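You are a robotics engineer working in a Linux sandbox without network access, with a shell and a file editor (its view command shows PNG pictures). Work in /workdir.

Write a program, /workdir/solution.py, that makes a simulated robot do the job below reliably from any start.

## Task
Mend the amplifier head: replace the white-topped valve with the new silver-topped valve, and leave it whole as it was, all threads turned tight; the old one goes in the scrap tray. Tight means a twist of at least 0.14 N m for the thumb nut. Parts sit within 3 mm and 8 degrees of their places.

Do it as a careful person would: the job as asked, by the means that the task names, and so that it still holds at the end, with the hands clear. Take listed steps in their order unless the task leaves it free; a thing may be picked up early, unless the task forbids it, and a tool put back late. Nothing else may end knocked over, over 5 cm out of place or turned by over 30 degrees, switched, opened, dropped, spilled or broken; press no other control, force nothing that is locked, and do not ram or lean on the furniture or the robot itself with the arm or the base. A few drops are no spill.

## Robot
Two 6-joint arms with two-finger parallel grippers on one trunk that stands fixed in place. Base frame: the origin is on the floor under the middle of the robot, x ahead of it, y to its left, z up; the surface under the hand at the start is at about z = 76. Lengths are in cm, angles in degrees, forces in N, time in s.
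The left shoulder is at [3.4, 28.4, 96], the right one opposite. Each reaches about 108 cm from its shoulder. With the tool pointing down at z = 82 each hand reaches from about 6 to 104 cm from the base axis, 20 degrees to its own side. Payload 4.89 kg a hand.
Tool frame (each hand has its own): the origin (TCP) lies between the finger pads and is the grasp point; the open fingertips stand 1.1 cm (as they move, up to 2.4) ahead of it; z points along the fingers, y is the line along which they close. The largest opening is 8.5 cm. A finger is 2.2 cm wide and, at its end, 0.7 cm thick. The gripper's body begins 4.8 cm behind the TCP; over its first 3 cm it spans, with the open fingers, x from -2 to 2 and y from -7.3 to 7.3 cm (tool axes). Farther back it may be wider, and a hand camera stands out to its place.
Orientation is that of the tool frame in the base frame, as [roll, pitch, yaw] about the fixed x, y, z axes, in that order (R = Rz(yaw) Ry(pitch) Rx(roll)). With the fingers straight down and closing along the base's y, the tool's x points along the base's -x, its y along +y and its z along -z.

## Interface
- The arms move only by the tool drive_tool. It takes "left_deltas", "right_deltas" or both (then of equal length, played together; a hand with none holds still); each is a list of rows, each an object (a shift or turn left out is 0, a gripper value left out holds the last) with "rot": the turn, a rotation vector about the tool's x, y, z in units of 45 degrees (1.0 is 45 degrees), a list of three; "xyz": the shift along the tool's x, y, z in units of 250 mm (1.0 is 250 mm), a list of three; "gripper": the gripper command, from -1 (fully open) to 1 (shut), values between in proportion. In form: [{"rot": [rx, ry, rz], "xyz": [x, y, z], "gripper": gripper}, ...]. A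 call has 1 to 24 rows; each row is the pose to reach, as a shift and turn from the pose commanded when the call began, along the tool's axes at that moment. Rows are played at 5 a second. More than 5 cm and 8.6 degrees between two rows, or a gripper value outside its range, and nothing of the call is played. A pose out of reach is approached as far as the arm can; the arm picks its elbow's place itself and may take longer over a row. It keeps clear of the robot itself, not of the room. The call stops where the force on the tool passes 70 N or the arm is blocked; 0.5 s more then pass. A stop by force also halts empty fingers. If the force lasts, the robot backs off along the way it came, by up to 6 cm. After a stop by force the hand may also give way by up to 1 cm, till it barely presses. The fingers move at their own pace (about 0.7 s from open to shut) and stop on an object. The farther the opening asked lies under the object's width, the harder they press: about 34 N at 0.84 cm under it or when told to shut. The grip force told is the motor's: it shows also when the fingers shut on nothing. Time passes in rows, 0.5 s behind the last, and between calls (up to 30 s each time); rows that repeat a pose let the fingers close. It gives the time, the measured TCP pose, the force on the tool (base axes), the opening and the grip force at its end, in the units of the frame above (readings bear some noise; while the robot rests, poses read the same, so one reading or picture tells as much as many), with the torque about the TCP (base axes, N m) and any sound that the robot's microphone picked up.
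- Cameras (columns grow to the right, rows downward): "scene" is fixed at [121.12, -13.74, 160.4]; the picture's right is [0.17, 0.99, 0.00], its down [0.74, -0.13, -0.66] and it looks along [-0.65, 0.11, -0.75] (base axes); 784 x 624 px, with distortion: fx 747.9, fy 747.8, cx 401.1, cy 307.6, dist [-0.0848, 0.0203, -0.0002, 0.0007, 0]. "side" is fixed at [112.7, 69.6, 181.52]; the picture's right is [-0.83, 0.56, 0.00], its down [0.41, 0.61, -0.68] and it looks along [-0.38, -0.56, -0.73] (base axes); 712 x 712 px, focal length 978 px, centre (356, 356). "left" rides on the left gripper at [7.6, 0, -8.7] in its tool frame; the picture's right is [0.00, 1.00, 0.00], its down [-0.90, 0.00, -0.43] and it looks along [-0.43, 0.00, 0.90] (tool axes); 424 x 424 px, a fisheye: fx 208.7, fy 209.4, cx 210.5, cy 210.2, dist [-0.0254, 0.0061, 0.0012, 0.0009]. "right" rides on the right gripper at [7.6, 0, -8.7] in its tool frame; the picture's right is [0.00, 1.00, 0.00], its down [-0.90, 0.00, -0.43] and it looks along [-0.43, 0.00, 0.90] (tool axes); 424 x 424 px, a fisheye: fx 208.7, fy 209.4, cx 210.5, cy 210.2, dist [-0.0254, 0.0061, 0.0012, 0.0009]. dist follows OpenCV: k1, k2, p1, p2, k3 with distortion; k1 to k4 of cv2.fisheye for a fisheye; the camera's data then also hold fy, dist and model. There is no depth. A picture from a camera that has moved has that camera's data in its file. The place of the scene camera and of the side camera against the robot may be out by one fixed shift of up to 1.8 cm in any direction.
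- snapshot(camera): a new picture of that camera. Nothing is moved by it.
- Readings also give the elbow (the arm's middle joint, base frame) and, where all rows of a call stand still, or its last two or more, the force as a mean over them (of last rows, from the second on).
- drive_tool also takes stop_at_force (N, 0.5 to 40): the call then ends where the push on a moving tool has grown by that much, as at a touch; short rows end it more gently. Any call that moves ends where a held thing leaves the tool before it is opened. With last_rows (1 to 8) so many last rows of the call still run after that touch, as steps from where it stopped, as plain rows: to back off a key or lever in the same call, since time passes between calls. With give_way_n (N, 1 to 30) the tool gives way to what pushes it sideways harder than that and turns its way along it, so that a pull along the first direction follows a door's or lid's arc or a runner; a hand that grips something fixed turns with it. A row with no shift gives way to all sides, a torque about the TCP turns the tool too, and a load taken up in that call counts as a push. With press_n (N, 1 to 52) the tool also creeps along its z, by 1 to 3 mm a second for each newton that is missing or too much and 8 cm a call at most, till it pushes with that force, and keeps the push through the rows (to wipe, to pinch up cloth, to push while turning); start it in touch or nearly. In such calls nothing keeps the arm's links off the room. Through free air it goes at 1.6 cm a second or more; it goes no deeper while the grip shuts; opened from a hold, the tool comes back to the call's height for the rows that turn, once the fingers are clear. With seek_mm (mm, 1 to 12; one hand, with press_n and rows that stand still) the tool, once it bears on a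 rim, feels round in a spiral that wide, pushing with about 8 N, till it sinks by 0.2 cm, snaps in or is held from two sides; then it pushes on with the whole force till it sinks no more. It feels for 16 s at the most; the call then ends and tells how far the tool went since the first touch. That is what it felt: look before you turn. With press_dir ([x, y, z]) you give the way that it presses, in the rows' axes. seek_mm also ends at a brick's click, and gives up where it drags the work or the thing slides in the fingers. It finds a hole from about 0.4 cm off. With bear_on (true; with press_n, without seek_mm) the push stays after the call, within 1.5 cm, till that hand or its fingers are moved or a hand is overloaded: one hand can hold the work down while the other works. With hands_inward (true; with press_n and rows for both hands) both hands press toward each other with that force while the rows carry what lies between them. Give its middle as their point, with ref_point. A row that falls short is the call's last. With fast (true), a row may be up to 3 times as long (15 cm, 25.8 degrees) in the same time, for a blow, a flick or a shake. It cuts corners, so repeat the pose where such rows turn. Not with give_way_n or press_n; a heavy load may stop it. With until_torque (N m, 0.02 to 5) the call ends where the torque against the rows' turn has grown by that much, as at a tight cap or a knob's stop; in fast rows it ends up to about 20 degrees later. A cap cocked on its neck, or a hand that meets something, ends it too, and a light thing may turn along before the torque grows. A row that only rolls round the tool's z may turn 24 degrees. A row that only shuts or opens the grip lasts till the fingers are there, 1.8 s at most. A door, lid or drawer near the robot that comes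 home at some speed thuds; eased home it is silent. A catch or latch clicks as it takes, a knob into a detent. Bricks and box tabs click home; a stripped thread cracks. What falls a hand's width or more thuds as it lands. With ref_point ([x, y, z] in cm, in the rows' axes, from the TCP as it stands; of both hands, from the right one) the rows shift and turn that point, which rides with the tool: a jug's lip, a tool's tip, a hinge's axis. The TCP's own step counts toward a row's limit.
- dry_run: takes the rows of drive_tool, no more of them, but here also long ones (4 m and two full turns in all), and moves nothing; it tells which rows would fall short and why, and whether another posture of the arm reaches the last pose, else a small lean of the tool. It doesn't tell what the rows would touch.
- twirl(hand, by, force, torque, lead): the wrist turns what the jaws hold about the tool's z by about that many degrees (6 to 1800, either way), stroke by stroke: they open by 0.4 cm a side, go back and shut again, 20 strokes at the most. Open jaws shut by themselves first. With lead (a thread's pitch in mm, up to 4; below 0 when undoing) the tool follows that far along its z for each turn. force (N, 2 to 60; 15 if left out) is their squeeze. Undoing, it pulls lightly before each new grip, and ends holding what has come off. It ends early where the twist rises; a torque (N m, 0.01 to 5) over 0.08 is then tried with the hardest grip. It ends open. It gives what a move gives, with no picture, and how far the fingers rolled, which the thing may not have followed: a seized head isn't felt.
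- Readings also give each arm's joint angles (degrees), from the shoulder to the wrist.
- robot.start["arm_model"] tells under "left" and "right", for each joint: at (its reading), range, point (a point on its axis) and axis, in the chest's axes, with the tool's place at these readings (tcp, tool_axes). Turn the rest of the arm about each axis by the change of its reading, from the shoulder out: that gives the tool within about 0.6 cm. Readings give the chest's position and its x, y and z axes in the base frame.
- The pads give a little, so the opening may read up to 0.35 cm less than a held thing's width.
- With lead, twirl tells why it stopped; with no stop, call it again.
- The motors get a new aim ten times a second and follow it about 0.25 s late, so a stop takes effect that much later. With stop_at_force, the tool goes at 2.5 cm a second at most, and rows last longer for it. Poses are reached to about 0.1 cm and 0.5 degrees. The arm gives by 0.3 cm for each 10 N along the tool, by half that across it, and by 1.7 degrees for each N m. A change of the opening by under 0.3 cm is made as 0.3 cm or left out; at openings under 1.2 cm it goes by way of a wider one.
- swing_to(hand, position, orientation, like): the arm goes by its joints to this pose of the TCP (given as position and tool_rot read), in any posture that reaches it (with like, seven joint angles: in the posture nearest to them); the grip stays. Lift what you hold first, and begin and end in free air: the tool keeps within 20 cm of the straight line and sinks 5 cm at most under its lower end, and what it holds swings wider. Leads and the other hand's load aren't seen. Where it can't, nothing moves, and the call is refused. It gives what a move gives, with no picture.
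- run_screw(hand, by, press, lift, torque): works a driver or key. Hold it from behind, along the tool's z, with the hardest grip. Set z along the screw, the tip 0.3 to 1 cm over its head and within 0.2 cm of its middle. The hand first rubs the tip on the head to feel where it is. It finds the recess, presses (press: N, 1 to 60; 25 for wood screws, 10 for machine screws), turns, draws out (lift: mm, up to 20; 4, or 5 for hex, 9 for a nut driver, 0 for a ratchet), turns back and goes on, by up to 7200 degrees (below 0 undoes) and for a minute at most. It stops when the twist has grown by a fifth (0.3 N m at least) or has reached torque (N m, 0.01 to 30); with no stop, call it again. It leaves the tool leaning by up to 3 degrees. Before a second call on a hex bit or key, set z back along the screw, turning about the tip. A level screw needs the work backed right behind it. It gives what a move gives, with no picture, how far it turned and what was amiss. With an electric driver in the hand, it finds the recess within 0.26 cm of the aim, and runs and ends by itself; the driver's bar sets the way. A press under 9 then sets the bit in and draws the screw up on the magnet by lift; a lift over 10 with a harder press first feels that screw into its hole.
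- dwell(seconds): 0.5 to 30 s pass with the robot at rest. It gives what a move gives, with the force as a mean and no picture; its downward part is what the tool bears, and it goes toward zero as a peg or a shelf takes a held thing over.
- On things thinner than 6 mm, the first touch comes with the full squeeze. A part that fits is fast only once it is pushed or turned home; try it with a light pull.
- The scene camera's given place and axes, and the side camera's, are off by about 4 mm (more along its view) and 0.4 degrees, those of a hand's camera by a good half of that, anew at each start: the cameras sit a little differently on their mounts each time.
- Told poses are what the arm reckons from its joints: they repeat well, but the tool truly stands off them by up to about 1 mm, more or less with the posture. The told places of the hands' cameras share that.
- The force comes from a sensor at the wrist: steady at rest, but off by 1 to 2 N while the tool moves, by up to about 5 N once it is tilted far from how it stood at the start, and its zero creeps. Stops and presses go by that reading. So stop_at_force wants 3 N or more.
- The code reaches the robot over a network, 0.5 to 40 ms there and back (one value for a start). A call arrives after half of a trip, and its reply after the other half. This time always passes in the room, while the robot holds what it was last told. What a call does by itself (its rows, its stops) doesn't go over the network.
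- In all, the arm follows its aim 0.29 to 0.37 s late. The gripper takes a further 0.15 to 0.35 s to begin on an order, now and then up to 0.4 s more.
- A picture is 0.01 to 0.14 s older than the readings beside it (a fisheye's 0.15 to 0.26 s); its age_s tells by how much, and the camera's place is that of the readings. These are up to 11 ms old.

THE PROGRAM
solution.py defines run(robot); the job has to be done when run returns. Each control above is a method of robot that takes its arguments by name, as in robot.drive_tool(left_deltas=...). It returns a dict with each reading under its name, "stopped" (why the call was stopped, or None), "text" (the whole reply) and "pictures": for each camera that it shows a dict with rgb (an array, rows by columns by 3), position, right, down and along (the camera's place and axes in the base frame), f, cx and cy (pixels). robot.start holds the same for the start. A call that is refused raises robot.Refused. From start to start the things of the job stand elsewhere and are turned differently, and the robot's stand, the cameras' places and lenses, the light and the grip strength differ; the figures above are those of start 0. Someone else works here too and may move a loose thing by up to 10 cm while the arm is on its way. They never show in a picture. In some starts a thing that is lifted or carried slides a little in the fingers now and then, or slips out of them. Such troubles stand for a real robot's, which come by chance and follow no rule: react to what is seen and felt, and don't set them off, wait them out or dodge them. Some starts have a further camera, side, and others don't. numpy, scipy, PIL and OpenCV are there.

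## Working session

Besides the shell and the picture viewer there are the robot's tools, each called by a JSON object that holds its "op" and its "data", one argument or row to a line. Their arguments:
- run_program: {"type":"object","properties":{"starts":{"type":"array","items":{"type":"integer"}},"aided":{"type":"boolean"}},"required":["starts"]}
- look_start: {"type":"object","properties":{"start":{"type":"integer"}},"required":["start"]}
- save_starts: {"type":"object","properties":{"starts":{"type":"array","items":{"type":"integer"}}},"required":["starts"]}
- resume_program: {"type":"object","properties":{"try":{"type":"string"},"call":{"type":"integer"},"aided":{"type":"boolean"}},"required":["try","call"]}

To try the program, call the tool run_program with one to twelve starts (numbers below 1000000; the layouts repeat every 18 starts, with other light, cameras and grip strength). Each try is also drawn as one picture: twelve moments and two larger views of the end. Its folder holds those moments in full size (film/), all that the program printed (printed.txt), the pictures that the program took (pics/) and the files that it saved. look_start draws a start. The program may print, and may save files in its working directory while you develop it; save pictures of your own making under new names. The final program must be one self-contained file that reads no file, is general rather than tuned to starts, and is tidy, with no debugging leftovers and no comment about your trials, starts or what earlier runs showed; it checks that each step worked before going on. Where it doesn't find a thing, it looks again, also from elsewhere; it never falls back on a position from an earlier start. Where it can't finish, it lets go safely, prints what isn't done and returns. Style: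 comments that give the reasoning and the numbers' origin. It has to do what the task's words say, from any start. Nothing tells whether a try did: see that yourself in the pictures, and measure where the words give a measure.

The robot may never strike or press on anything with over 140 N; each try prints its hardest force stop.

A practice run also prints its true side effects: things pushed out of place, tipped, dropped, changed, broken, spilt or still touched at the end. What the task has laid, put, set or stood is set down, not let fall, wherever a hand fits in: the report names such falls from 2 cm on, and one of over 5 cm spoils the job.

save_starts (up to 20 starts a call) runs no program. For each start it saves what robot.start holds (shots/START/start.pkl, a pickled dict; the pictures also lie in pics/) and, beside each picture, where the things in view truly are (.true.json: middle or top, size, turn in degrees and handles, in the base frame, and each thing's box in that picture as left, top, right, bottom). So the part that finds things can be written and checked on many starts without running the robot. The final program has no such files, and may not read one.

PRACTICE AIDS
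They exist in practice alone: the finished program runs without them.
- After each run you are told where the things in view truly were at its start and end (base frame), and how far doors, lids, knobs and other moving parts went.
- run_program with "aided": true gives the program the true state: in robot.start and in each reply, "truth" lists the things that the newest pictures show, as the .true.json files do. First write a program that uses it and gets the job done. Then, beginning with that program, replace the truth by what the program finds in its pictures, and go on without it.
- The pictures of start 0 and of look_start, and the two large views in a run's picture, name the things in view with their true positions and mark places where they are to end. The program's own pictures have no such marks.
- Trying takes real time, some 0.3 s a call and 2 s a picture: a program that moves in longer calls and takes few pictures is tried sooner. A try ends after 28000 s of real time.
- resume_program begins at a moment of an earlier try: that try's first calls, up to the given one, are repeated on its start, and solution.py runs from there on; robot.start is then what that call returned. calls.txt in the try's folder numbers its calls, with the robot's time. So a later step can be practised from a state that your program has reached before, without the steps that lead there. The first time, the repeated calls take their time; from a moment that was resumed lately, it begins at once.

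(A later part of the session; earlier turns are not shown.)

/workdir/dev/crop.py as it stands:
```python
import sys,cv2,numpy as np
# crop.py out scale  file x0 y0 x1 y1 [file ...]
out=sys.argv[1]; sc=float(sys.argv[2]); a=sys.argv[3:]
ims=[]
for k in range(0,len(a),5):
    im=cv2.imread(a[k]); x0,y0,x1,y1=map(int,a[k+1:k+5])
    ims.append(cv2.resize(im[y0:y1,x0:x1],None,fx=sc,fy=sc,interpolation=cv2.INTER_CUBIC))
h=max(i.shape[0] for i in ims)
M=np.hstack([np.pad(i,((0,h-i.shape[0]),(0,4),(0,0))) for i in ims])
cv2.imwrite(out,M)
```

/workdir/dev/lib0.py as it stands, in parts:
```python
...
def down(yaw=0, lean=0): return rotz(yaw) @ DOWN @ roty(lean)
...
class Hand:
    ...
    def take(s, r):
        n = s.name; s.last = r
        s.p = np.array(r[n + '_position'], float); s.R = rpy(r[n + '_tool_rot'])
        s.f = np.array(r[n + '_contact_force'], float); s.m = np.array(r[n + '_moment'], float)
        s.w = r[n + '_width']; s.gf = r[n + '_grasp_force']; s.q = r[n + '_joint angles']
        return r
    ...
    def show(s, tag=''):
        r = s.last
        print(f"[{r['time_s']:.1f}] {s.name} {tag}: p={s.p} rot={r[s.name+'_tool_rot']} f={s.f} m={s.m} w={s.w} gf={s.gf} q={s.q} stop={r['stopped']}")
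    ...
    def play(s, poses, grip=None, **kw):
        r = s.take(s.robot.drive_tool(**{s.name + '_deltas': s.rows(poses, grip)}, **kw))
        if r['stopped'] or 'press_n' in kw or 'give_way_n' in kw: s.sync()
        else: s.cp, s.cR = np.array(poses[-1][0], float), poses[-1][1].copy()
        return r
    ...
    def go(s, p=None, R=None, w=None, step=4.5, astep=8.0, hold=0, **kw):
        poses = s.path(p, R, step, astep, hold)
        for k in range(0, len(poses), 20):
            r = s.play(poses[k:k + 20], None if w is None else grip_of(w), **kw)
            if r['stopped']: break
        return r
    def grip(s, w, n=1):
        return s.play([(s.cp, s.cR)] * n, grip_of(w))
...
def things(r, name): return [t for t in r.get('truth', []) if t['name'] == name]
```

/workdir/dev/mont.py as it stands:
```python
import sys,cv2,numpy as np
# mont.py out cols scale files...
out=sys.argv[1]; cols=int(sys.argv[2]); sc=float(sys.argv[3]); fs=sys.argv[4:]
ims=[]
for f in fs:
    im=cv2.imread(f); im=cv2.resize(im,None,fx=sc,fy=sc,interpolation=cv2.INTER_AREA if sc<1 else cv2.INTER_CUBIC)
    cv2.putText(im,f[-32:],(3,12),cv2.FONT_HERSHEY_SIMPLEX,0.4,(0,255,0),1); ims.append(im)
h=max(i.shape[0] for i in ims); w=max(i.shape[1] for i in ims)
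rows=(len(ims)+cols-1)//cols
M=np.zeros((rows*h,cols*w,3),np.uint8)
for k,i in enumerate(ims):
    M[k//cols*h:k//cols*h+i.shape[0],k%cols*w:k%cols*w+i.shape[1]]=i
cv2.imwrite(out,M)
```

```bash
cd /workdir; head -6 runs/006_start0/printed.txt | cut -c1-200; P=runs/006_start0/pics; ls $P | tail -18; set -- $(ls $P/*right.png | tail -3); python3 dev/crop.py dev/c1.png 4 $1 140 120 280 280 $2 140 50 280 210 $3 140 10 280 170; python3 dev/mont.py dev/m1.png 3 1.3 $(ls $P/*left.png | tail -1) $(ls $P/*right.png | tail -6|head -3) $(ls $P/*right.png | tail -1)
```

```text
[464.8] right grip: p=[73.5  -2.21 86.5 ] rot=[179.8, 0.0, -90.0] f=[-0.2 -0.8 -0.4] m=[ 0.12  0.04 -0.02] w=2.85 gf=19.9 q=[20.6, 46.5, 0.0, 65.2, 111.6, 89.9, -69.4] stop=None
[466.0] right pull: p=[73.5  -2.22 86.66] rot=[179.8, 0.0, -90.0] f=[-0.3 -0.5  0.1] m=[ 0.09  0.08 -0.01] w=2.85 gf=19.6 q=[20.6, 46.4, 0.0, 65.1, 111.3, 89.9, -69.4] stop=None
[467.3] right pull: p=[73.49 -2.23 86.88] rot=[179.8, 0.0, -90.0] f=[-0.3 -0.7 -1. ] m=[ 0.13 -0.02 -0.01] w=2.85 gf=19.8 q=[20.6, 46.3, 0.0, 65.0, 111.2, 89.9, -69.4] stop=None
[468.5] right pull: p=[73.47 -2.24 87.14] rot=[179.8, 0.0, -90.0] f=[-0.2 -0.4 -1.2] m=[ 0.07  0.01 -0.01] w=2.85 gf=20.5 q=[20.6, 46.2, 0.0, 64.9, 110.9, 89.9, -69.4] stop=None
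[469.8] right pull: p=[73.5  -2.22 87.32] rot=[179.8, 0.0, -90.0] f=[-0.9 -0.8 -1. ] m=[ 0.15 -0.13 -0.01] w=2.85 gf=19.9 q=[20.6, 46.1, 0.0, 64.8, 110.7, 89.9, -69.4] stop=None
[471.0] right pull: p=[73.49 -2.23 87.53] rot=[179.8, 0.0, -90.0] f=[-0.6 -0.5 -1.4] m=[ 0.09 -0.09 -0.01] w=2.85 gf=19.2 q=[20.6, 46.0, 0.0, 64.7, 110.5, 89.9, -69.4] stop=None
106_right.json
106_right.png
112_left.json
112_left.png
113_side.json
113_side.png
114_scene.json
114_scene.png
117_right.json
117_right.png
123_right.json
123_right.png
127_right.json
127_right.png
129_right.json
129_right.png
131_right.json
131_right.png
```

View /workdir/dev/c1.png

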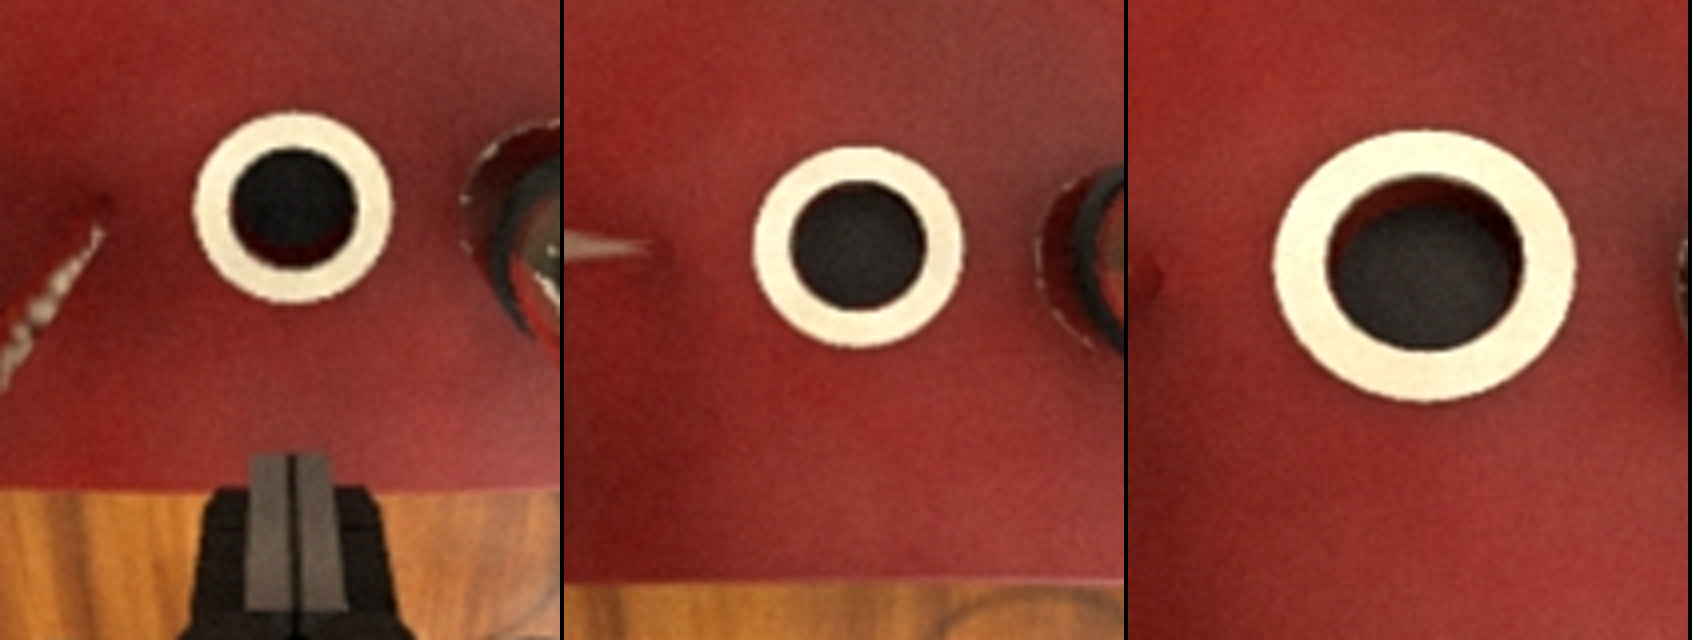

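View /workdir/dev/m1.png

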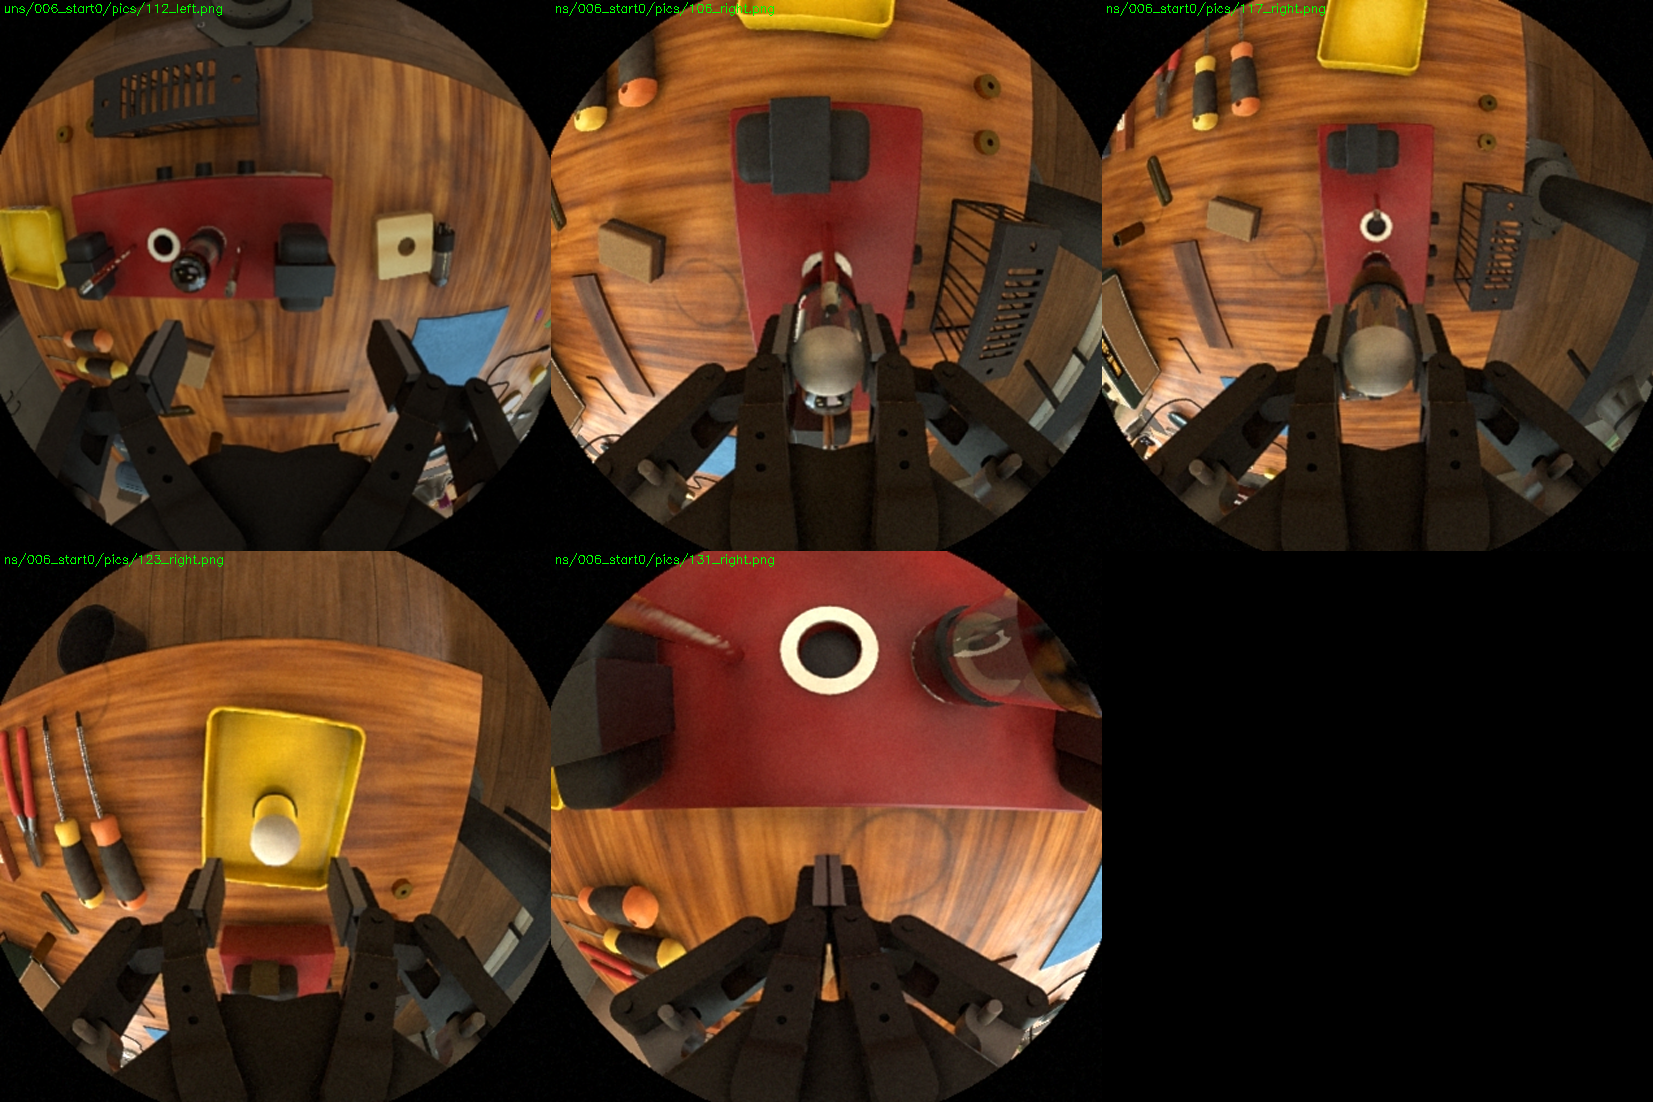

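```bash
cd /workdir; P=runs/006_start0/pics; python3 dev/crop.py dev/c1.png 5 $P/114_scene.png 390 340 540 480 $P/113_side.png 250 340 400 500; python3 dev/mont.py dev/m1.png 2 1 $P/114_scene.png $P/113_side.png; python3 - <<'E'
import json,glob,cv2,numpy as np
ims=[]
for s in range(18):
    for cam in ('scene','side'):
        ts=[t for t in json.load(open(f'/workdir/shots/{s}/pics/000_{cam}.true.json'))['things'] if t['name']=='silver-topped valve' and t['tilt']>45]
        if not ts: continue
        b=ts[0]['box']; cx,cy=(b[0]+b[2])//2,(b[1]+b[3])//2
        im=cv2.imread(f'/workdir/shots/{s}/pics/000_{cam}.png'); im=np.pad(im,((50,50),(50,50),(0,0)))
        c=cv2.resize(im[cy+5:cy+95,cx+5:cx+95],None,fx=2.5,fy=2.5,interpolation=cv2.INTER_CUBIC); cv2.putText(c,f'{s} {cam}',(2,12),0,0.45,(0,255,0)); ims.append(c)
while len(ims)%7: ims.append(ims[0]*0)
cv2.imwrite('/workdir/dev/m2.png',np.vstack([np.hstack(ims[k:k+7]) for k in range(0,len(ims),7)]))
E
```

```text
(no output)
```

View /workdir/dev/c1.png

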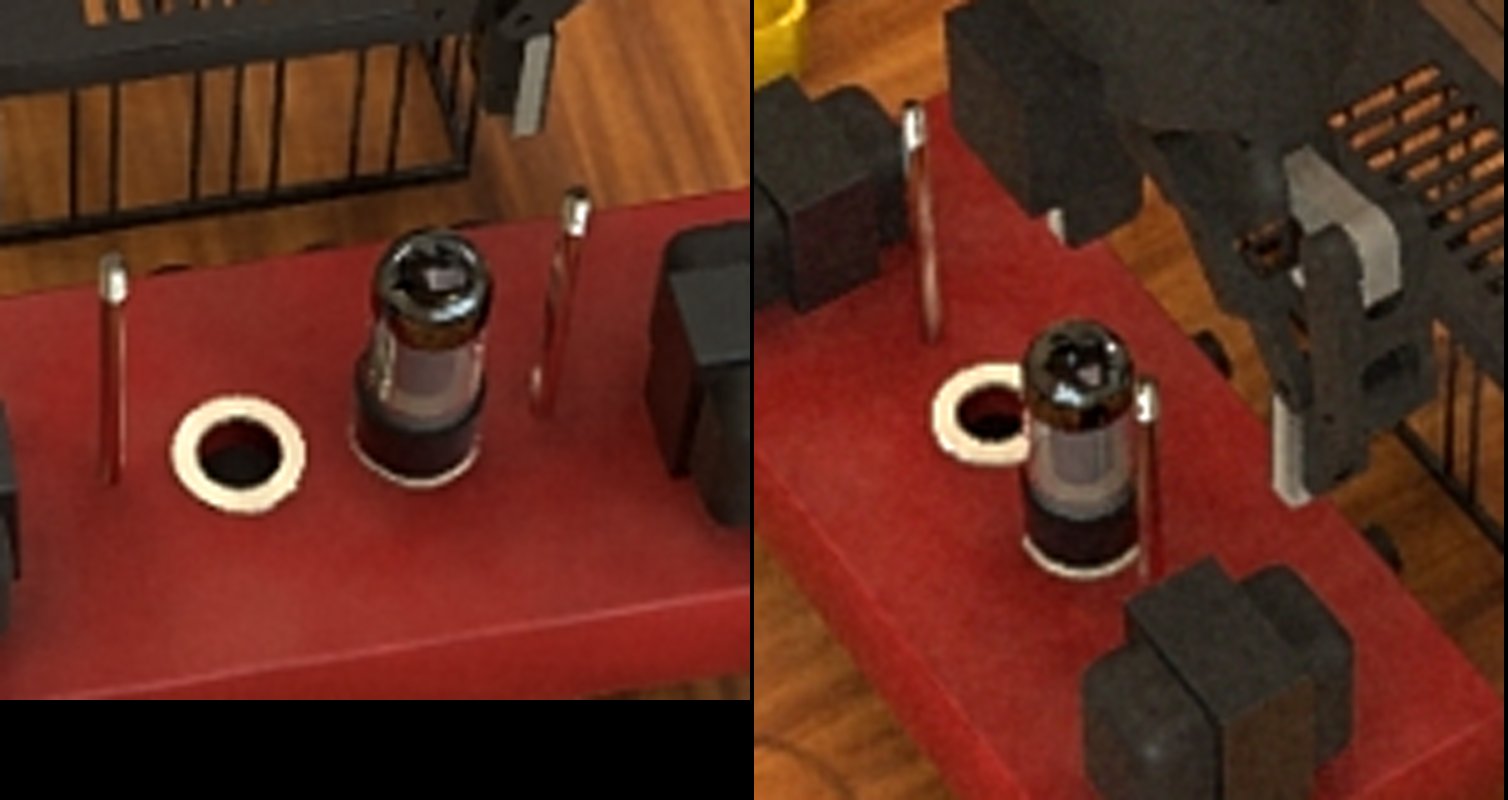

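View /workdir/dev/m2.png

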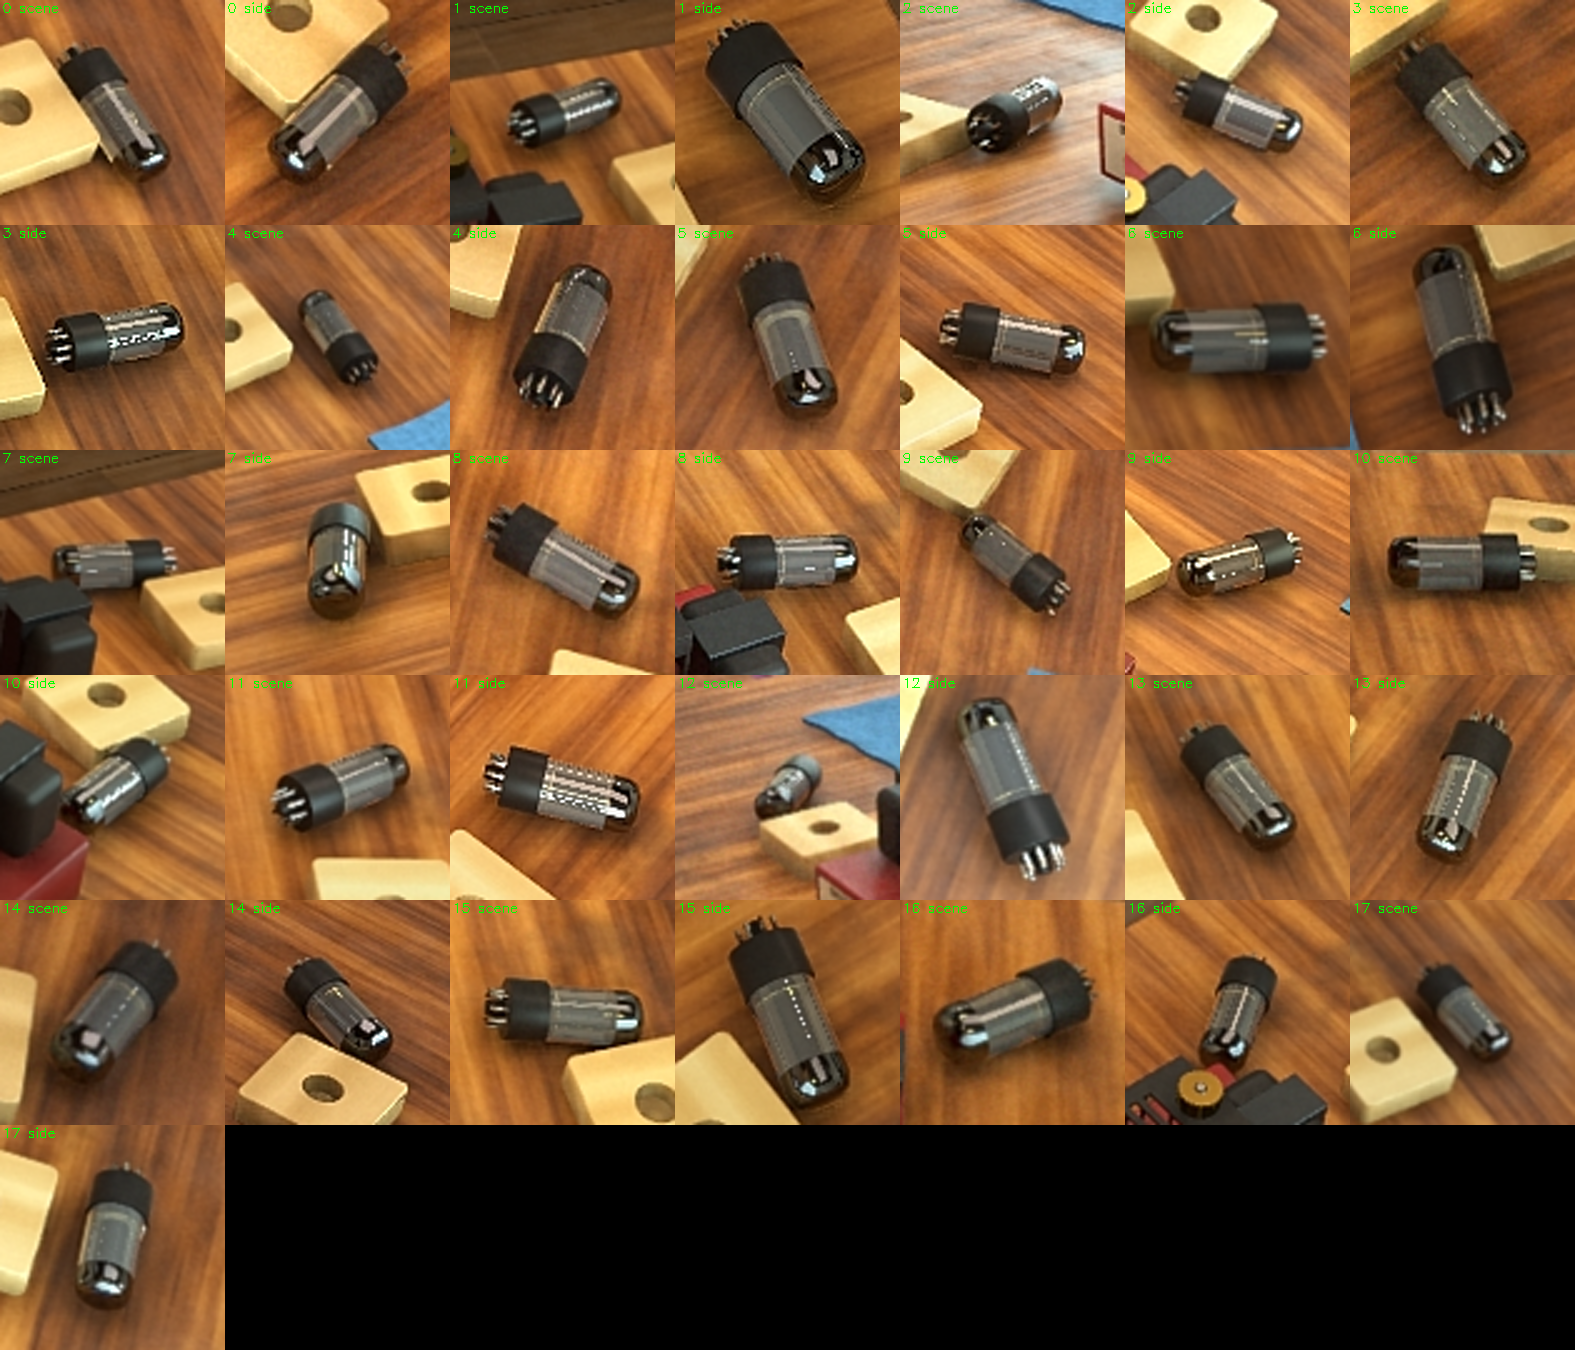

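```bash
cd /workdir; cat > dev/e5.py <<'E'
def tip(w): return float(np.interp(w,[0,2.2,3.2,6.0,8.5],[2.36,2.35,2.29,1.84,1.05]))
def run(robot):
    np.set_printoptions(precision=2, suppress=True, linewidth=200)
    L, R = Hand(robot, 'left'), Hand(robot, 'right')
    R.go([73.5,-2.2,98])
    # small corrections
    R.go([65,-15,100], down(0), w=3.6, hold=1); R.show('a')
    for k in range(4):
        R.go(R.cp+[0.03,0,0]); R.show('nudge x')
    for k in range(3):
        R.go(R.cp+[0,0.05,0]); R.show('nudge y')
    R.take(robot.dwell(seconds=1)); R.show('dwell')
    # probing the outline on the table with the left hand
    L.go([62,42,95], down(0), w=3.0)
    for lean in (-45,-55,-65,45,60):
        yaw = -90 if lean<0 else 90
        L.go([62,42,95]); L.go(None, down(0)); L.go(None, down(yaw)); L.go(None, down(yaw,lean), hold=1); 
        L.go([62,42,84],hold=2); L.show(f'lean {lean}')
        L.go([62,42,76], step=0.4, stop_at_force=4); L.show(f'touch lean {lean}')
    L.go([62,42,100]); L.go(None, down(90)); L.go([55,30,105], down(0))
    # slanted grip of the old valve
    Rv = down(0,-40); z = Rv[:,2]
    g = np.array([73.5,-2.2,85.9]); tcp = g - 1.3*z
    R.go(tcp-10*z, Rv, hold=2); R.show('pre'); robot.snapshot(camera='right')
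    R.go(tcp-4*z, hold=2); R.show('pre'); robot.snapshot(camera='right')
    R.go(tcp, step=0.4, stop_at_force=3, hold=2); R.show('in'); robot.snapshot(camera='right')
    L.go([76,14,96], down(-90,20), hold=2); robot.snapshot(camera='left'); L.go([55,30,105], down(0))
    for w in (3.9,4.2,4.5,4.8):
        R.grip(w,3); R.show(f'open {w}'); r=robot.snapshot(camera='right'); print(things(r,'silver-topped valve')[0])
    R.grip(3.6,3)
    R.grip(2.0,3); R.show('grip')
    R.go(R.cp+[0,0,2], step=0.5, hold=2); R.show('up'); r=robot.snapshot(camera='right'); print(things(r,'white-topped valve'))
    R.go(R.cp+[0,0,10], step=2, hold=2); R.show('up'); r=robot.snapshot(camera='right'); print(things(r,'white-topped valve'))
    R.go([72,-27,98]); R.go(None, down(0,0)); R.go(None, down(-98,0)); R.go([73.3,-29.5,90], down(-98,48),hold=2); R.show('over tray'); r=robot.snapshot(camera='right'); print(things(r,'white-topped valve'))
    R.go([73.3,-29.5,81]); R.go([73.3,-29.5,77], step=0.3, stop_at_force=3); R.show('in tray')
    R.grip(4.5); R.go(R.cp+[0,0,6], hold=3); r=robot.snapshot(camera='right'); print(things(r,'white-topped valve'))
    R.go([70,-27,100]); R.go(None, down(-98,0)); R.go(None, down(0,0))
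E
cat dev/lib0.py dev/e5.py > solution.py
```

```text
(no output)
```

{"op": "resume_program", "data": {
  "try": "004_start0",
  "call": 75,
  "aided": true
}}

```text
start 0: the program ran to its end; ended at 603 s after 80 calls; force stops 0; side effects: none; picture: runs/007_start0/film.png
truly, at the start (base frame, cm): valve cage middle [73.5, 0.0, 85.0], turned -90.0 degrees; silver-topped valve middle [73.5, 2.2, 84.2], turned -90.0 degrees; silver-topped valve middle [75.7, 27.7, 77.5], turned -65.0 degrees; thumb nut middle [73.5, 5.4, 89.5], turned -90.0 degrees; thumb nut middle [73.5, -5.4, 89.5], turned -90.0 degrees; white-topped valve middle [73.5, -2.2, 84.2], turned -90.0 degrees; scrap top [73.6, -27.0, 76.4], turned -98.0 degrees; scrap tray middle [73.6, -27.0, 77.4], turned -98.0 degrees; valve holder middle [74.7, 22.4, 77.0], turned -80.0 degrees; amp head middle [72.8, 0.0, 83.1], turned -90.0 degrees; cross screwdriver middle [90.0, -26.0, 77.5], turned -82.0 degrees
truly, at the end (base frame, cm): valve cage middle [60.1, 0.0, 80.0], turned -90.0 degrees; silver-topped valve middle [73.5, 2.2, 84.3], turned -95.0 degrees; silver-topped valve middle [75.7, 27.7, 77.5], turned -65.0 degrees; thumb nut middle [60.1, -17.1, 76.5], turned 91.0 degrees; thumb nut middle [60.1, -12.0, 76.5], turned -90.0 degrees; white-topped valve middle [73.3, -25.6, 78.0], turned 172.0 degrees; scrap top [73.6, -27.0, 76.4], turned -98.0 degrees; scrap tray middle [73.6, -27.0, 77.4], turned -98.0 degrees; cross screwdriver middle [90.0, -26.0, 77.5], turned -82.0 degrees; amp head middle [72.8, 0.0, 83.1], turned -90.0 degrees; flat screwdriver middle [95.5, -26.0, 77.5], turned -86.0 degrees; valve holder middle [74.7, 22.4, 77.0], turned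 -80.0 degrees; sanding block middle [92.0, -3.0, 77.3], turned -20.0 degrees; pliers middle [103.8, -28.0, 76.8], turned 85.0 degrees
0.09  0.1 ] w=4.15 gf=0.1 q=[26.5, 39.7, 0.0, 95.8, 172.1, 106.9, 21.2] stop=None
{'name': 'silver-topped valve', 'centre': [73.5, 2.2, 84.2], 'size': [3.2, 3.2, 8.0], 'yaw': -90.0, 'tilt': 0, 'foot_top_z': [80.2, 88.2]}
[572.6] right open 4.5: p=[71.61 -2.31 88.16] rot=[-179.8, 40.1, 179.8] f=[-3.9 -2.7 -0.4] m=[ 0.25 -0.03  0.07] w=4.43 gf=0.0 q=[26.4, 39.7, 0.0, 96.0, 172.5, 106.9, 21.0] stop=None
{'name': 'silver-topped valve', 'centre': [73.5, 2.2, 84.2], 'size': [3.2, 3.2, 8.0], 'yaw': -90.0, 'tilt': 0, 'foot_top_z': [80.2, 88.2]}
[573.9] right open 4.8: p=[71.67 -2.17 88.15] rot=[-179.9, 40.0, 179.6] f=[-3.9 -1.3 -0.7] m=[ 0.32 -0.12  0.1 ] w=4.87 gf=0.1 q=[26.5, 39.8, 0.0, 95.8, 172.3, 107.0, 21.2] stop=None
{'name': 'silver-topped valve', 'centre': [73.6, 2.4, 84.4], 'size': [3.2, 3.2, 8.0], 'yaw': -94.0, 'tilt': 5, 'foot_top_z': [80.2, 88.6]}
[577.2] right grip: p=[71.72 -2.22 88.18] rot=[-179.9, 40.0, -180.0] f=[-1.5 -2.9 -0.5] m=[ 0.28 -0.09  0.19] w=2.85 gf=26.5 q=[26.4, 39.7, 0.0, 95.8, 172.4, 106.6, 20.8] stop=None
[579.0] right up: p=[71.71 -2.2  90.19] rot=[180.0, 40.1, -180.0] f=[-0.6 -2.6 -1.1] m=[ 0.29 -0.16  0.17] w=2.85 gf=26.9 q=[26.4, 37.8, 0.0, 95.4, 170.3, 106.6, 20.8] stop=None
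[{'name': 'white-topped valve', 'centre': [73.5, -2.3, 86.2], 'size': [3.2, 3.2, 8.0], 'yaw': -90.0, 'tilt': 1, 'foot_top_z': [82.2, 90.2]}]
[581.1] right up: p=[ 71.67  -2.29 100.17] rot=[180.0, 40.1, -180.0] f=[-1.4 -3.  -1.1] m=[ 0.31 -0.23  0.21] w=2.85 gf=27.2 q=[26.3, 29.6, 0.0, 91.6, 158.2, 106.6, 20.7] stop=None
[{'name': 'white-topped valve', 'centre': [73.5, -2.3, 96.2], 'size': [3.2, 3.2, 8.0], 'yaw': -90.0, 'tilt': 1, 'foot_top_z': [92.2, 100.2]}]
[590.5] right over tray: p=[ 73.33 -29.61  89.96] rot=[179.9, -48.4, 82.4] f=[ 0.3 -2.3 -2.6] m=[ 0.48 -0.02  0.05] w=2.85 gf=26.8 q=[-16.7, 32.6, 0.0, 95.2, 117.8, 42.4, 76.5] stop=None
[{'name': 'white-topped valve', 'centre': [73.9, -25.7, 88.1], 'size': [3.2, 3.2, 8.0], 'yaw': 172.0, 'tilt': 89, 'foot_top_z': [86.5, 89.8]}]
[593.4] right in tray: p=[ 73.4  -29.55  79.7 ] rot=[179.9, -48.7, 82.4] f=[ 0.6 -3.2 -2.6] m=[0.54 0.02 0.12] w=2.85 gf=26.8 q=[-16.8, 42.4, 0.0, 97.5, 129.7, 42.1, 76.4] stop=stopped in row 7 (right hand): the force on the tool changed by as much as was asked; the commanded pose now lies on the row's line, as far along as the tool got
[{'name': 'white-topped valve', 'centre': [73.3, -25.6, 78.0], 'size': [3.2, 3.2, 8.0], 'yaw': 172.0, 'tilt': 92, 'foot_top_z': [75.7, 80.3]}]
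```

```bash
cd /workdir; head -26 runs/007_start0/printed.txt | cut -c1-190; P=runs/007_start0/pics; python3 dev/mont.py dev/m1.png 4 1.0 $(ls $P/*right.png | tail -11 | head -3) $(ls $P/*left.png | tail -1) $(ls $P/*right.png | tail -5)
```

```text
[466.0] right a: p=[ 64.97 -15.08 100.01] rot=[179.9, 0.2, -179.7] f=[-0.1 -0.1 -0.3] m=[ 0.05  0.01 -0.02] w=3.63 gf=0.0 q=[12.6, 21.8, 0.0, 84.9, 107.0, 90.0, 12.3] stop=None
[466.8] right nudge x: p=[ 64.98 -15.07 100.  ] rot=[179.9, 0.2, -179.6] f=[-0.2  0.2 -0.4] m=[ 0.01  0.   -0.02] w=3.63 gf=0.0 q=[12.6, 21.8, 0.0, 84.9, 106.9, 90.0, 12.2] stop=None
[467.7] right nudge x: p=[ 65.06 -15.07 100.02] rot=[179.9, 0.2, 179.9] f=[0.1 0.  0. ] m=[0.03 0.06 0.01] w=3.63 gf=0.1 q=[12.6, 21.9, 0.0, 84.7, 106.9, 90.0, 12.7] stop=None
[468.6] right nudge x: p=[ 65.06 -15.07 100.01] rot=[179.9, 0.2, 179.9] f=[0.2 0.2 0.1] m=[0.01 0.06 0.01] w=3.63 gf=0.0 q=[12.6, 21.9, 0.0, 84.7, 106.9, 90.0, 12.7] stop=None
[469.4] right nudge x: p=[ 65.06 -15.06 100.02] rot=[179.9, 0.2, 179.9] f=[ 0.   0.  -0.1] m=[0.04 0.04 0.02] w=3.63 gf=0.2 q=[12.6, 21.9, 0.0, 84.7, 106.9, 90.0, 12.7] stop=None
[470.3] right nudge y: p=[ 65.09 -14.98 100.03] rot=[180.0, 0.2, 179.9] f=[-0.5 -0.1 -0.4] m=[ 0.04 -0.04  0.01] w=3.63 gf=0.0 q=[12.7, 22.0, 0.0, 84.6, 106.8, 90.0, 12.8] stop=None
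[471.1] right nudge y: p=[ 65.1  -14.99 100.03] rot=[179.9, 0.2, 179.9] f=[-0.2 -0.1 -0.5] m=[0.03 0.   0.01] w=3.63 gf=0.1 q=[12.7, 22.0, 0.0, 84.6, 106.8, 90.0, 12.8] stop=None
[471.9] right nudge y: p=[ 65.11 -14.86 100.01] rot=[180.0, 0.2, 179.9] f=[-0.5 -0.3 -0.7] m=[ 0.07 -0.07 -0.01] w=3.63 gf=0.0 q=[12.8, 22.1, 0.0, 84.5, 106.8, 90.0, 12.9] stop=None
[473.4] right dwell: p=[ 65.11 -14.87 100.01] rot=[179.9, 0.2, 179.9] f=[-0.4 -0.1 -0.5] m=[ 0.04 -0.04 -0.01] w=3.63 gf=0.1 q=[12.8, 22.1, 0.0, 84.5, 106.8, 90.0, 12.9] stop=None
[483.9] left lean -45: p=[62.   42.05 83.97] rot=[179.9, 45.0, 89.9] f=[ 3.  -1.9 -0.1] m=[ 0.19  0.28 -0.31] w=2.94 gf=0.0 q=[-30.2, 28.6, 0.0, 106.3, 108.2, 52.4, -129.6] stop=None
[487.6] left touch lean -45: p=[62.03 42.03 78.41] rot=[-180.0, 45.1, 90.0] f=[ 2.5 -2.2  0.9] m=[ 0.16  0.24 -0.26] w=2.94 gf=0.0 q=[-30.2, 34.6, 0.0, 107.6, 115.4, 52.3, -129.6] stop=stopp
[499.2] left lean -55: p=[61.98 42.01 84.01] rot=[-180.0, 54.8, 89.9] f=[ 2.7 -2.2 -1.1] m=[ 0.09  0.23 -0.32] w=2.94 gf=0.0 q=[-32.5, 32.0, 0.0, 103.6, 98.2, 46.5, -138.0] stop=None
[503.1] left touch lean -55: p=[62.01 42.02 78.2 ] rot=[-179.9, 54.8, 89.9] f=[ 3.  -2.4  0.6] m=[ 0.11  0.24 -0.34] w=2.94 gf=0.0 q=[-32.5, 38.1, 0.0, 104.6, 105.3, 46.5, -138.0] stop=stopp
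[515.0] left lean -65: p=[61.95 42.   84.03] rot=[-179.7, 64.9, 90.5] f=[ 3.8 -2.2 -1.4] m=[ 0.    0.21 -0.5 ] w=2.94 gf=0.1 q=[-34.3, 36.1, 0.0, 100.2, 86.2, 41.5, -147.8] stop=None
[517.9] left touch lean -65: p=[62.   42.01 80.23] rot=[-179.7, 64.7, 90.5] f=[ 3.5 -2.8 -1.4] m=[-0.01  0.19 -0.45] w=2.94 gf=0.0 q=[-34.3, 40.0, 0.0, 100.8, 90.9, 41.5, -147.7] stop=stoppe
[529.5] left lean 45: p=[61.98 42.   83.98] rot=[-179.8, -45.5, -90.1] f=[ 2.6 -1.8 -0.8] m=[ 0.1   0.25 -0.27] w=2.94 gf=0.0 q=[-30.4, 28.7, 0.0, 106.4, 108.0, 52.0, 50.1] stop=None
[533.2] left touch lean 45: p=[61.98 41.95 78.41] rot=[-179.9, -45.5, -90.0] f=[ 3.  -2.2  1. ] m=[ 0.21  0.3  -0.29] w=2.94 gf=0.0 q=[-30.4, 34.6, 0.0, 107.7, 115.2, 51.9, 50.2] stop=stoppe
[545.0] left lean 60: p=[61.97 41.98 83.96] rot=[-179.8, -60.0, -90.2] f=[ 3.2 -2.4 -0.5] m=[ 0.13  0.23 -0.39] w=2.94 gf=0.0 q=[-33.5, 34.0, 0.0, 102.1, 92.4, 43.7, 37.0] stop=None
[548.9] left touch lean 60: p=[61.99 42.   78.08] rot=[-179.9, -60.1, -90.1] f=[ 4.  -2.9  0.7] m=[ 0.15  0.31 -0.51] w=2.94 gf=0.6 q=[-33.5, 40.3, 0.0, 102.8, 99.3, 43.7, 37.0] stop=stopped
[558.0] right pre: p=[66.25 -2.23 94.57] rot=[-179.8, 40.1, -180.0] f=[-0.4 -2.8 -0.4] m=[ 0.3  -0.09  0.2 ] w=3.63 gf=0.0 q=[28.8, 29.4, 0.0, 101.9, 167.6, 108.3, 22.9] stop=None
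[559.4] right pre: p=[70.13 -2.25 89.98] rot=[-179.8, 40.1, -180.0] f=[-1.  -2.3 -0.8] m=[ 0.25 -0.2   0.15] w=3.63 gf=0.0 q=[27.1, 36.8, 0.0, 97.8, 171.3, 107.3, 21.4] stop=None
[561.8] right in: p=[71.69 -2.15 88.12] rot=[-179.8, 40.1, 179.9] f=[-1.1 -2.1 -0.8] m=[ 0.3  -0.12  0.21] w=3.63 gf=0.0 q=[26.5, 39.8, 0.0, 95.8, 172.4, 107.0, 21.0] stop=stopped in row 9 (
[569.5] right open 3.9: p=[71.61 -2.18 88.17] rot=[-179.9, 40.0, 179.8] f=[-1.9 -0.3 -0.6] m=[ 0.3  -0.13  0.17] w=3.88 gf=0.2 q=[26.5, 39.7, 0.0, 95.8, 172.3, 106.9, 21.1] stop=None
{'name': 'silver-topped valve', 'centre': [73.5, 2.2, 84.2], 'size': [3.2, 3.2, 8.0], 'yaw': -90.0, 'tilt': 0, 'foot_top_z': [80.2, 88.2]}
[570.8] right open 4.2: p=[71.62 -2.21 88.17] rot=[-179.9, 39.9, 179.7] f=[-4.3 -2.5 -0.7] m=[ 0.29 -0.09  0.1 ] w=4.15 gf=0.1 q=[26.5, 39.7, 0.0, 95.8, 172.1, 106.9, 21.2] stop=None
{'name': 'silver-topped valve', 'centre': [73.5, 2.2, 84.2], 'size': [3.2, 3.2, 8.0], 'yaw': -90.0, 'tilt': 0, 'foot_top_z': [80.2, 88.2]}
```

View /workdir/dev/m1.png

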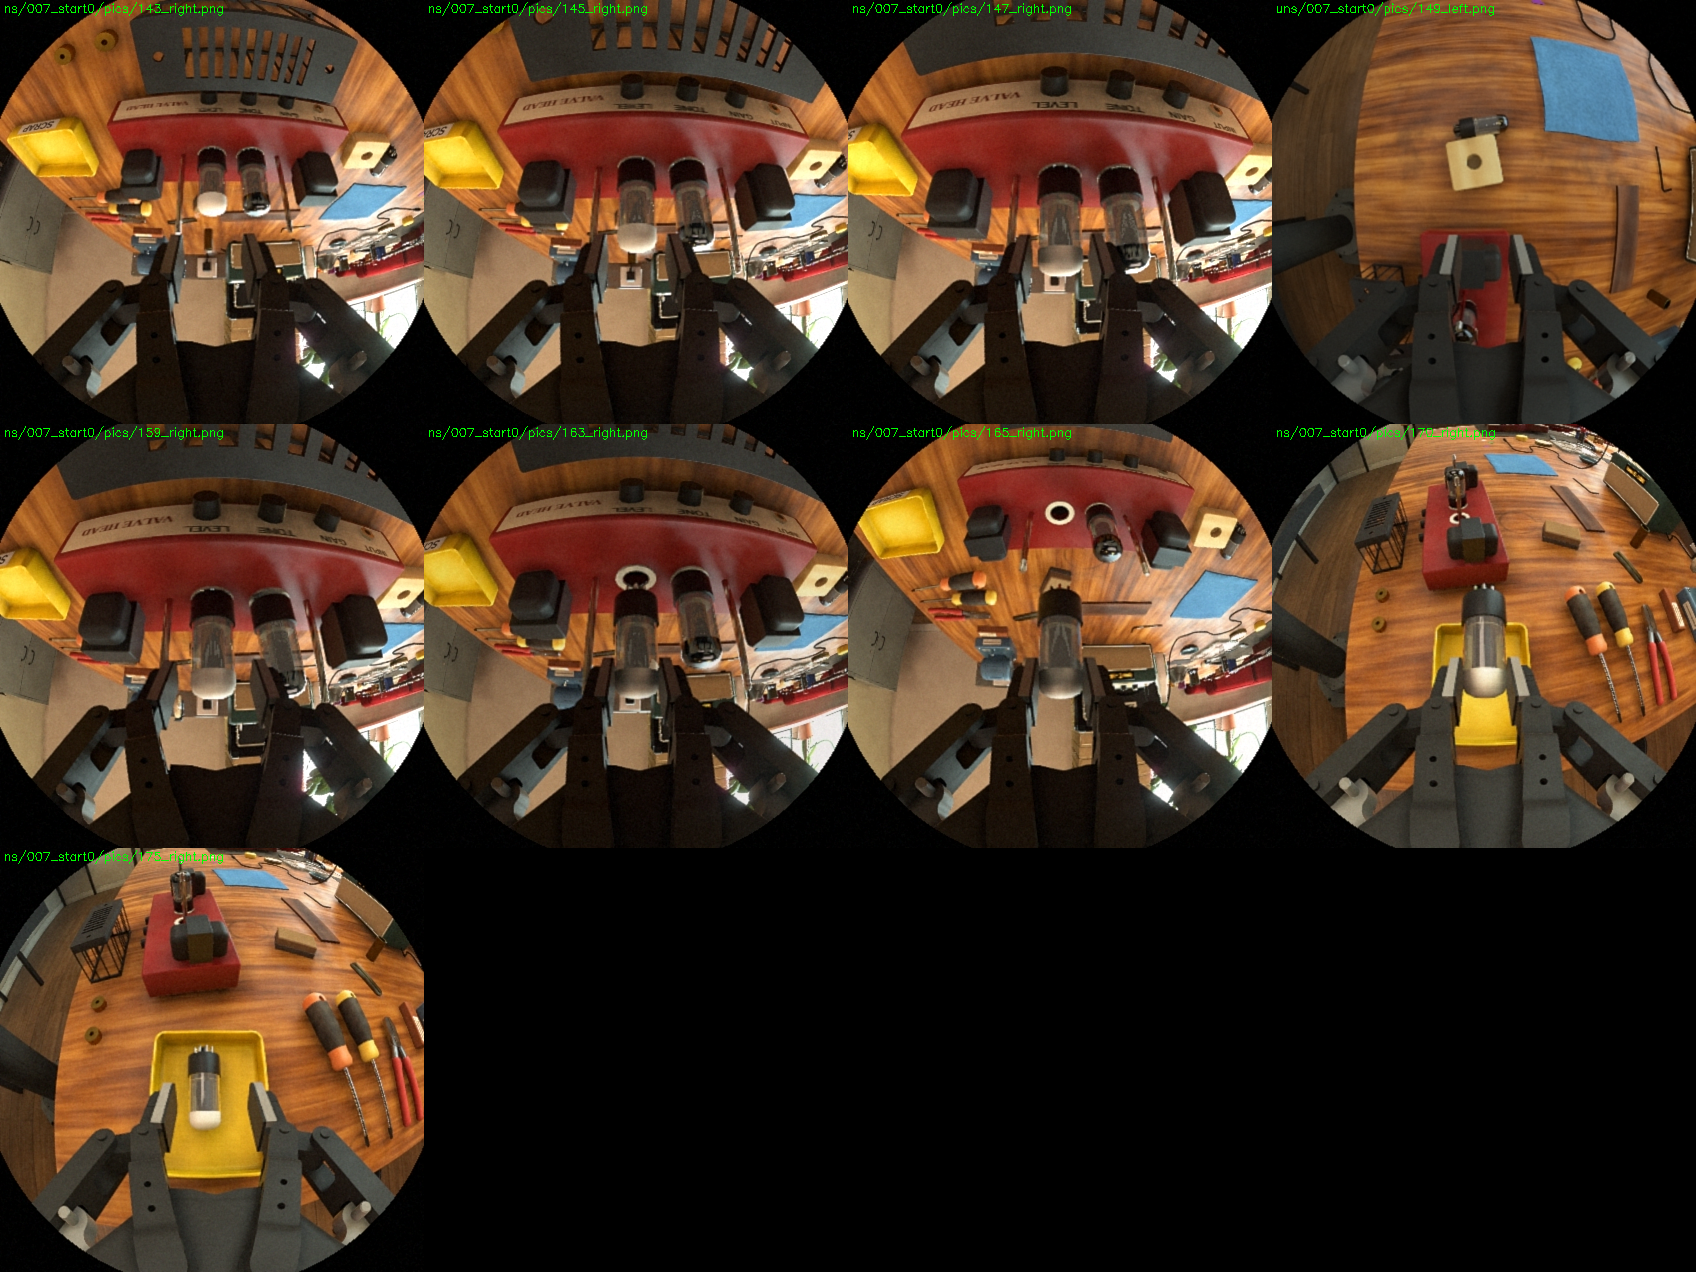

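```bash
cd /workdir; tail -2 runs/006_start0/calls.txt; cat > dev/e6.py <<'E'
def tr(robot, cam, name, k=None):
    r=robot.snapshot(camera=cam); t=things(r,name); print('   ',[(x['centre'],x['yaw'],x['tilt']) for x in t]); return t
def run(robot):
    np.set_printoptions(precision=2, suppress=True, linewidth=200)
    L, R = Hand(robot, 'left'), Hand(robot, 'right')
    R.go([60,-25,105], w=5)
    # shift the holder: closing along the valve's direction
    L.go([74.7,22.4,95], down(-80), w=8.5); L.go([74.7,22.4,82], hold=1); tr(robot,'left','valve holder')
    L.go([74.7,22.4,78.0], step=0.5, stop_at_force=4); L.show('holder'); L.grip(6.3,2); L.show('holder')
    L.go(L.cp+[0,0,0.4]); L.go(L.cp+[0.4,-2.5,0], step=1); L.go(L.cp+[0,0,-0.6], step=0.2, stop_at_force=3); L.grip(8.5); L.go(L.cp+[0,0,8], hold=1)
    tr(robot,'left','valve holder')
    v=[t for t in tr(robot,'left','silver-topped valve') if t['tilt']>45][0]['centre']
    L.go([v[0],v[1],88], down(10), w=4.6, hold=2); tr(robot,'left','silver-topped valve')
    L.go([v[0],v[1],78.7], step=1, hold=1); L.grip(2.1,2); L.show('vertical pick')
    L.go(L.cp+[0,0,4], hold=2); tr(robot,'left','silver-topped valve')
    L.go([63,30,83], down(110)); L.go([63,30,80]); L.go([63,30,78], step=0.3, stop_at_force=3); L.show('laid'); L.grip(4.6); L.go(L.cp+[0,0,6], hold=3)
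    v=[t for t in tr(robot,'left','silver-topped valve') if t['tilt']>45][0]['centre']
    a=np.array([np.cos(np.radians(110)),np.sin(np.radians(110)),0]); Rv=down(110,45); z=Rv[:,2]
    g=np.array([v[0],v[1],77.5])+1.2*a; tcp=g-1.65*z
    L.go(tcp+[0,0,4],Rv,hold=2); tr(robot,'left','silver-topped valve')
    L.go(tcp,step=1,hold=1); L.grip(2.1,2); L.show('slant pick'); tr(robot,'left','silver-topped valve')
    L.go(L.cp+[0,0,7], hold=1); tr(robot,'left','silver-topped valve')
    L.go(None,down(110,0)); L.go(None,down(0,-43), hold=2); L.show('upright'); tr(robot,'left','silver-topped valve')
    L.go(L.cp+[0,0,-5], step=0.3, stop_at_force=3); L.show('stood'); tr(robot,'left','silver-topped valve')
    L.grip(4.6,2); L.go(L.cp-5*L.cR[:,2], hold=2); t=tr(robot,'left','silver-topped valve')
    v=[x for x in t if x['centre'][2]<82][0]['centre']
    L.go(L.cp+[0,0,4]); L.go([v[0],v[1],92], down(90), hold=2); tr(robot,'left','silver-topped valve')
    L.go([v[0],v[1],88], down(90), hold=2); tr(robot,'left','silver-topped valve')
    L.go([v[0],v[1],83.3], step=1, hold=1); L.grip(2.1,2); L.show('top pick'); tr(robot,'left','silver-topped valve')
    L.go(L.cp+[0,0,15], hold=1); tr(robot,'left','silver-topped valve')
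    L.go([73.5,-2.2,98.5]); L.go([73.5,-2.2,89.5],hold=2); L.show('over socket'); tr(robot,'left','silver-topped valve')
    for dx,dy in ((0,0),(0.1,0),(0.2,0),(0.3,0),(-0.1,0),(-0.2,0),(-0.3,0),(0,0.2),(0,-0.2)):
        L.go([73.5+dx,-2.2+dy,89.0],hold=1); L.go(L.cp+[0,0,-2], step=0.2, stop_at_force=3); L.show(f'peck {dx} {dy}'); tr(robot,'left','silver-topped valve')
        L.go([73.5+dx,-2.2+dy,89.0])
    L.go([73.8,-2.0,88.7],hold=1)
    r=L.play([(L.cp,L.cR)]*3, press_n=10, seek_mm=5); L.show('seek'); print(r['text'][-400:]); tr(robot,'left','silver-topped valve')
    L.grip(4.6,2); L.go(L.cp+[0,0,8], hold=1); tr(robot,'left','silver-topped valve')
    L.go([60,25,105], down(0))
E
cat dev/lib0.py dev/e6.py > solution.py
```

```text
112 504.4 s snapshot
113 506.2 s drive_tool
```

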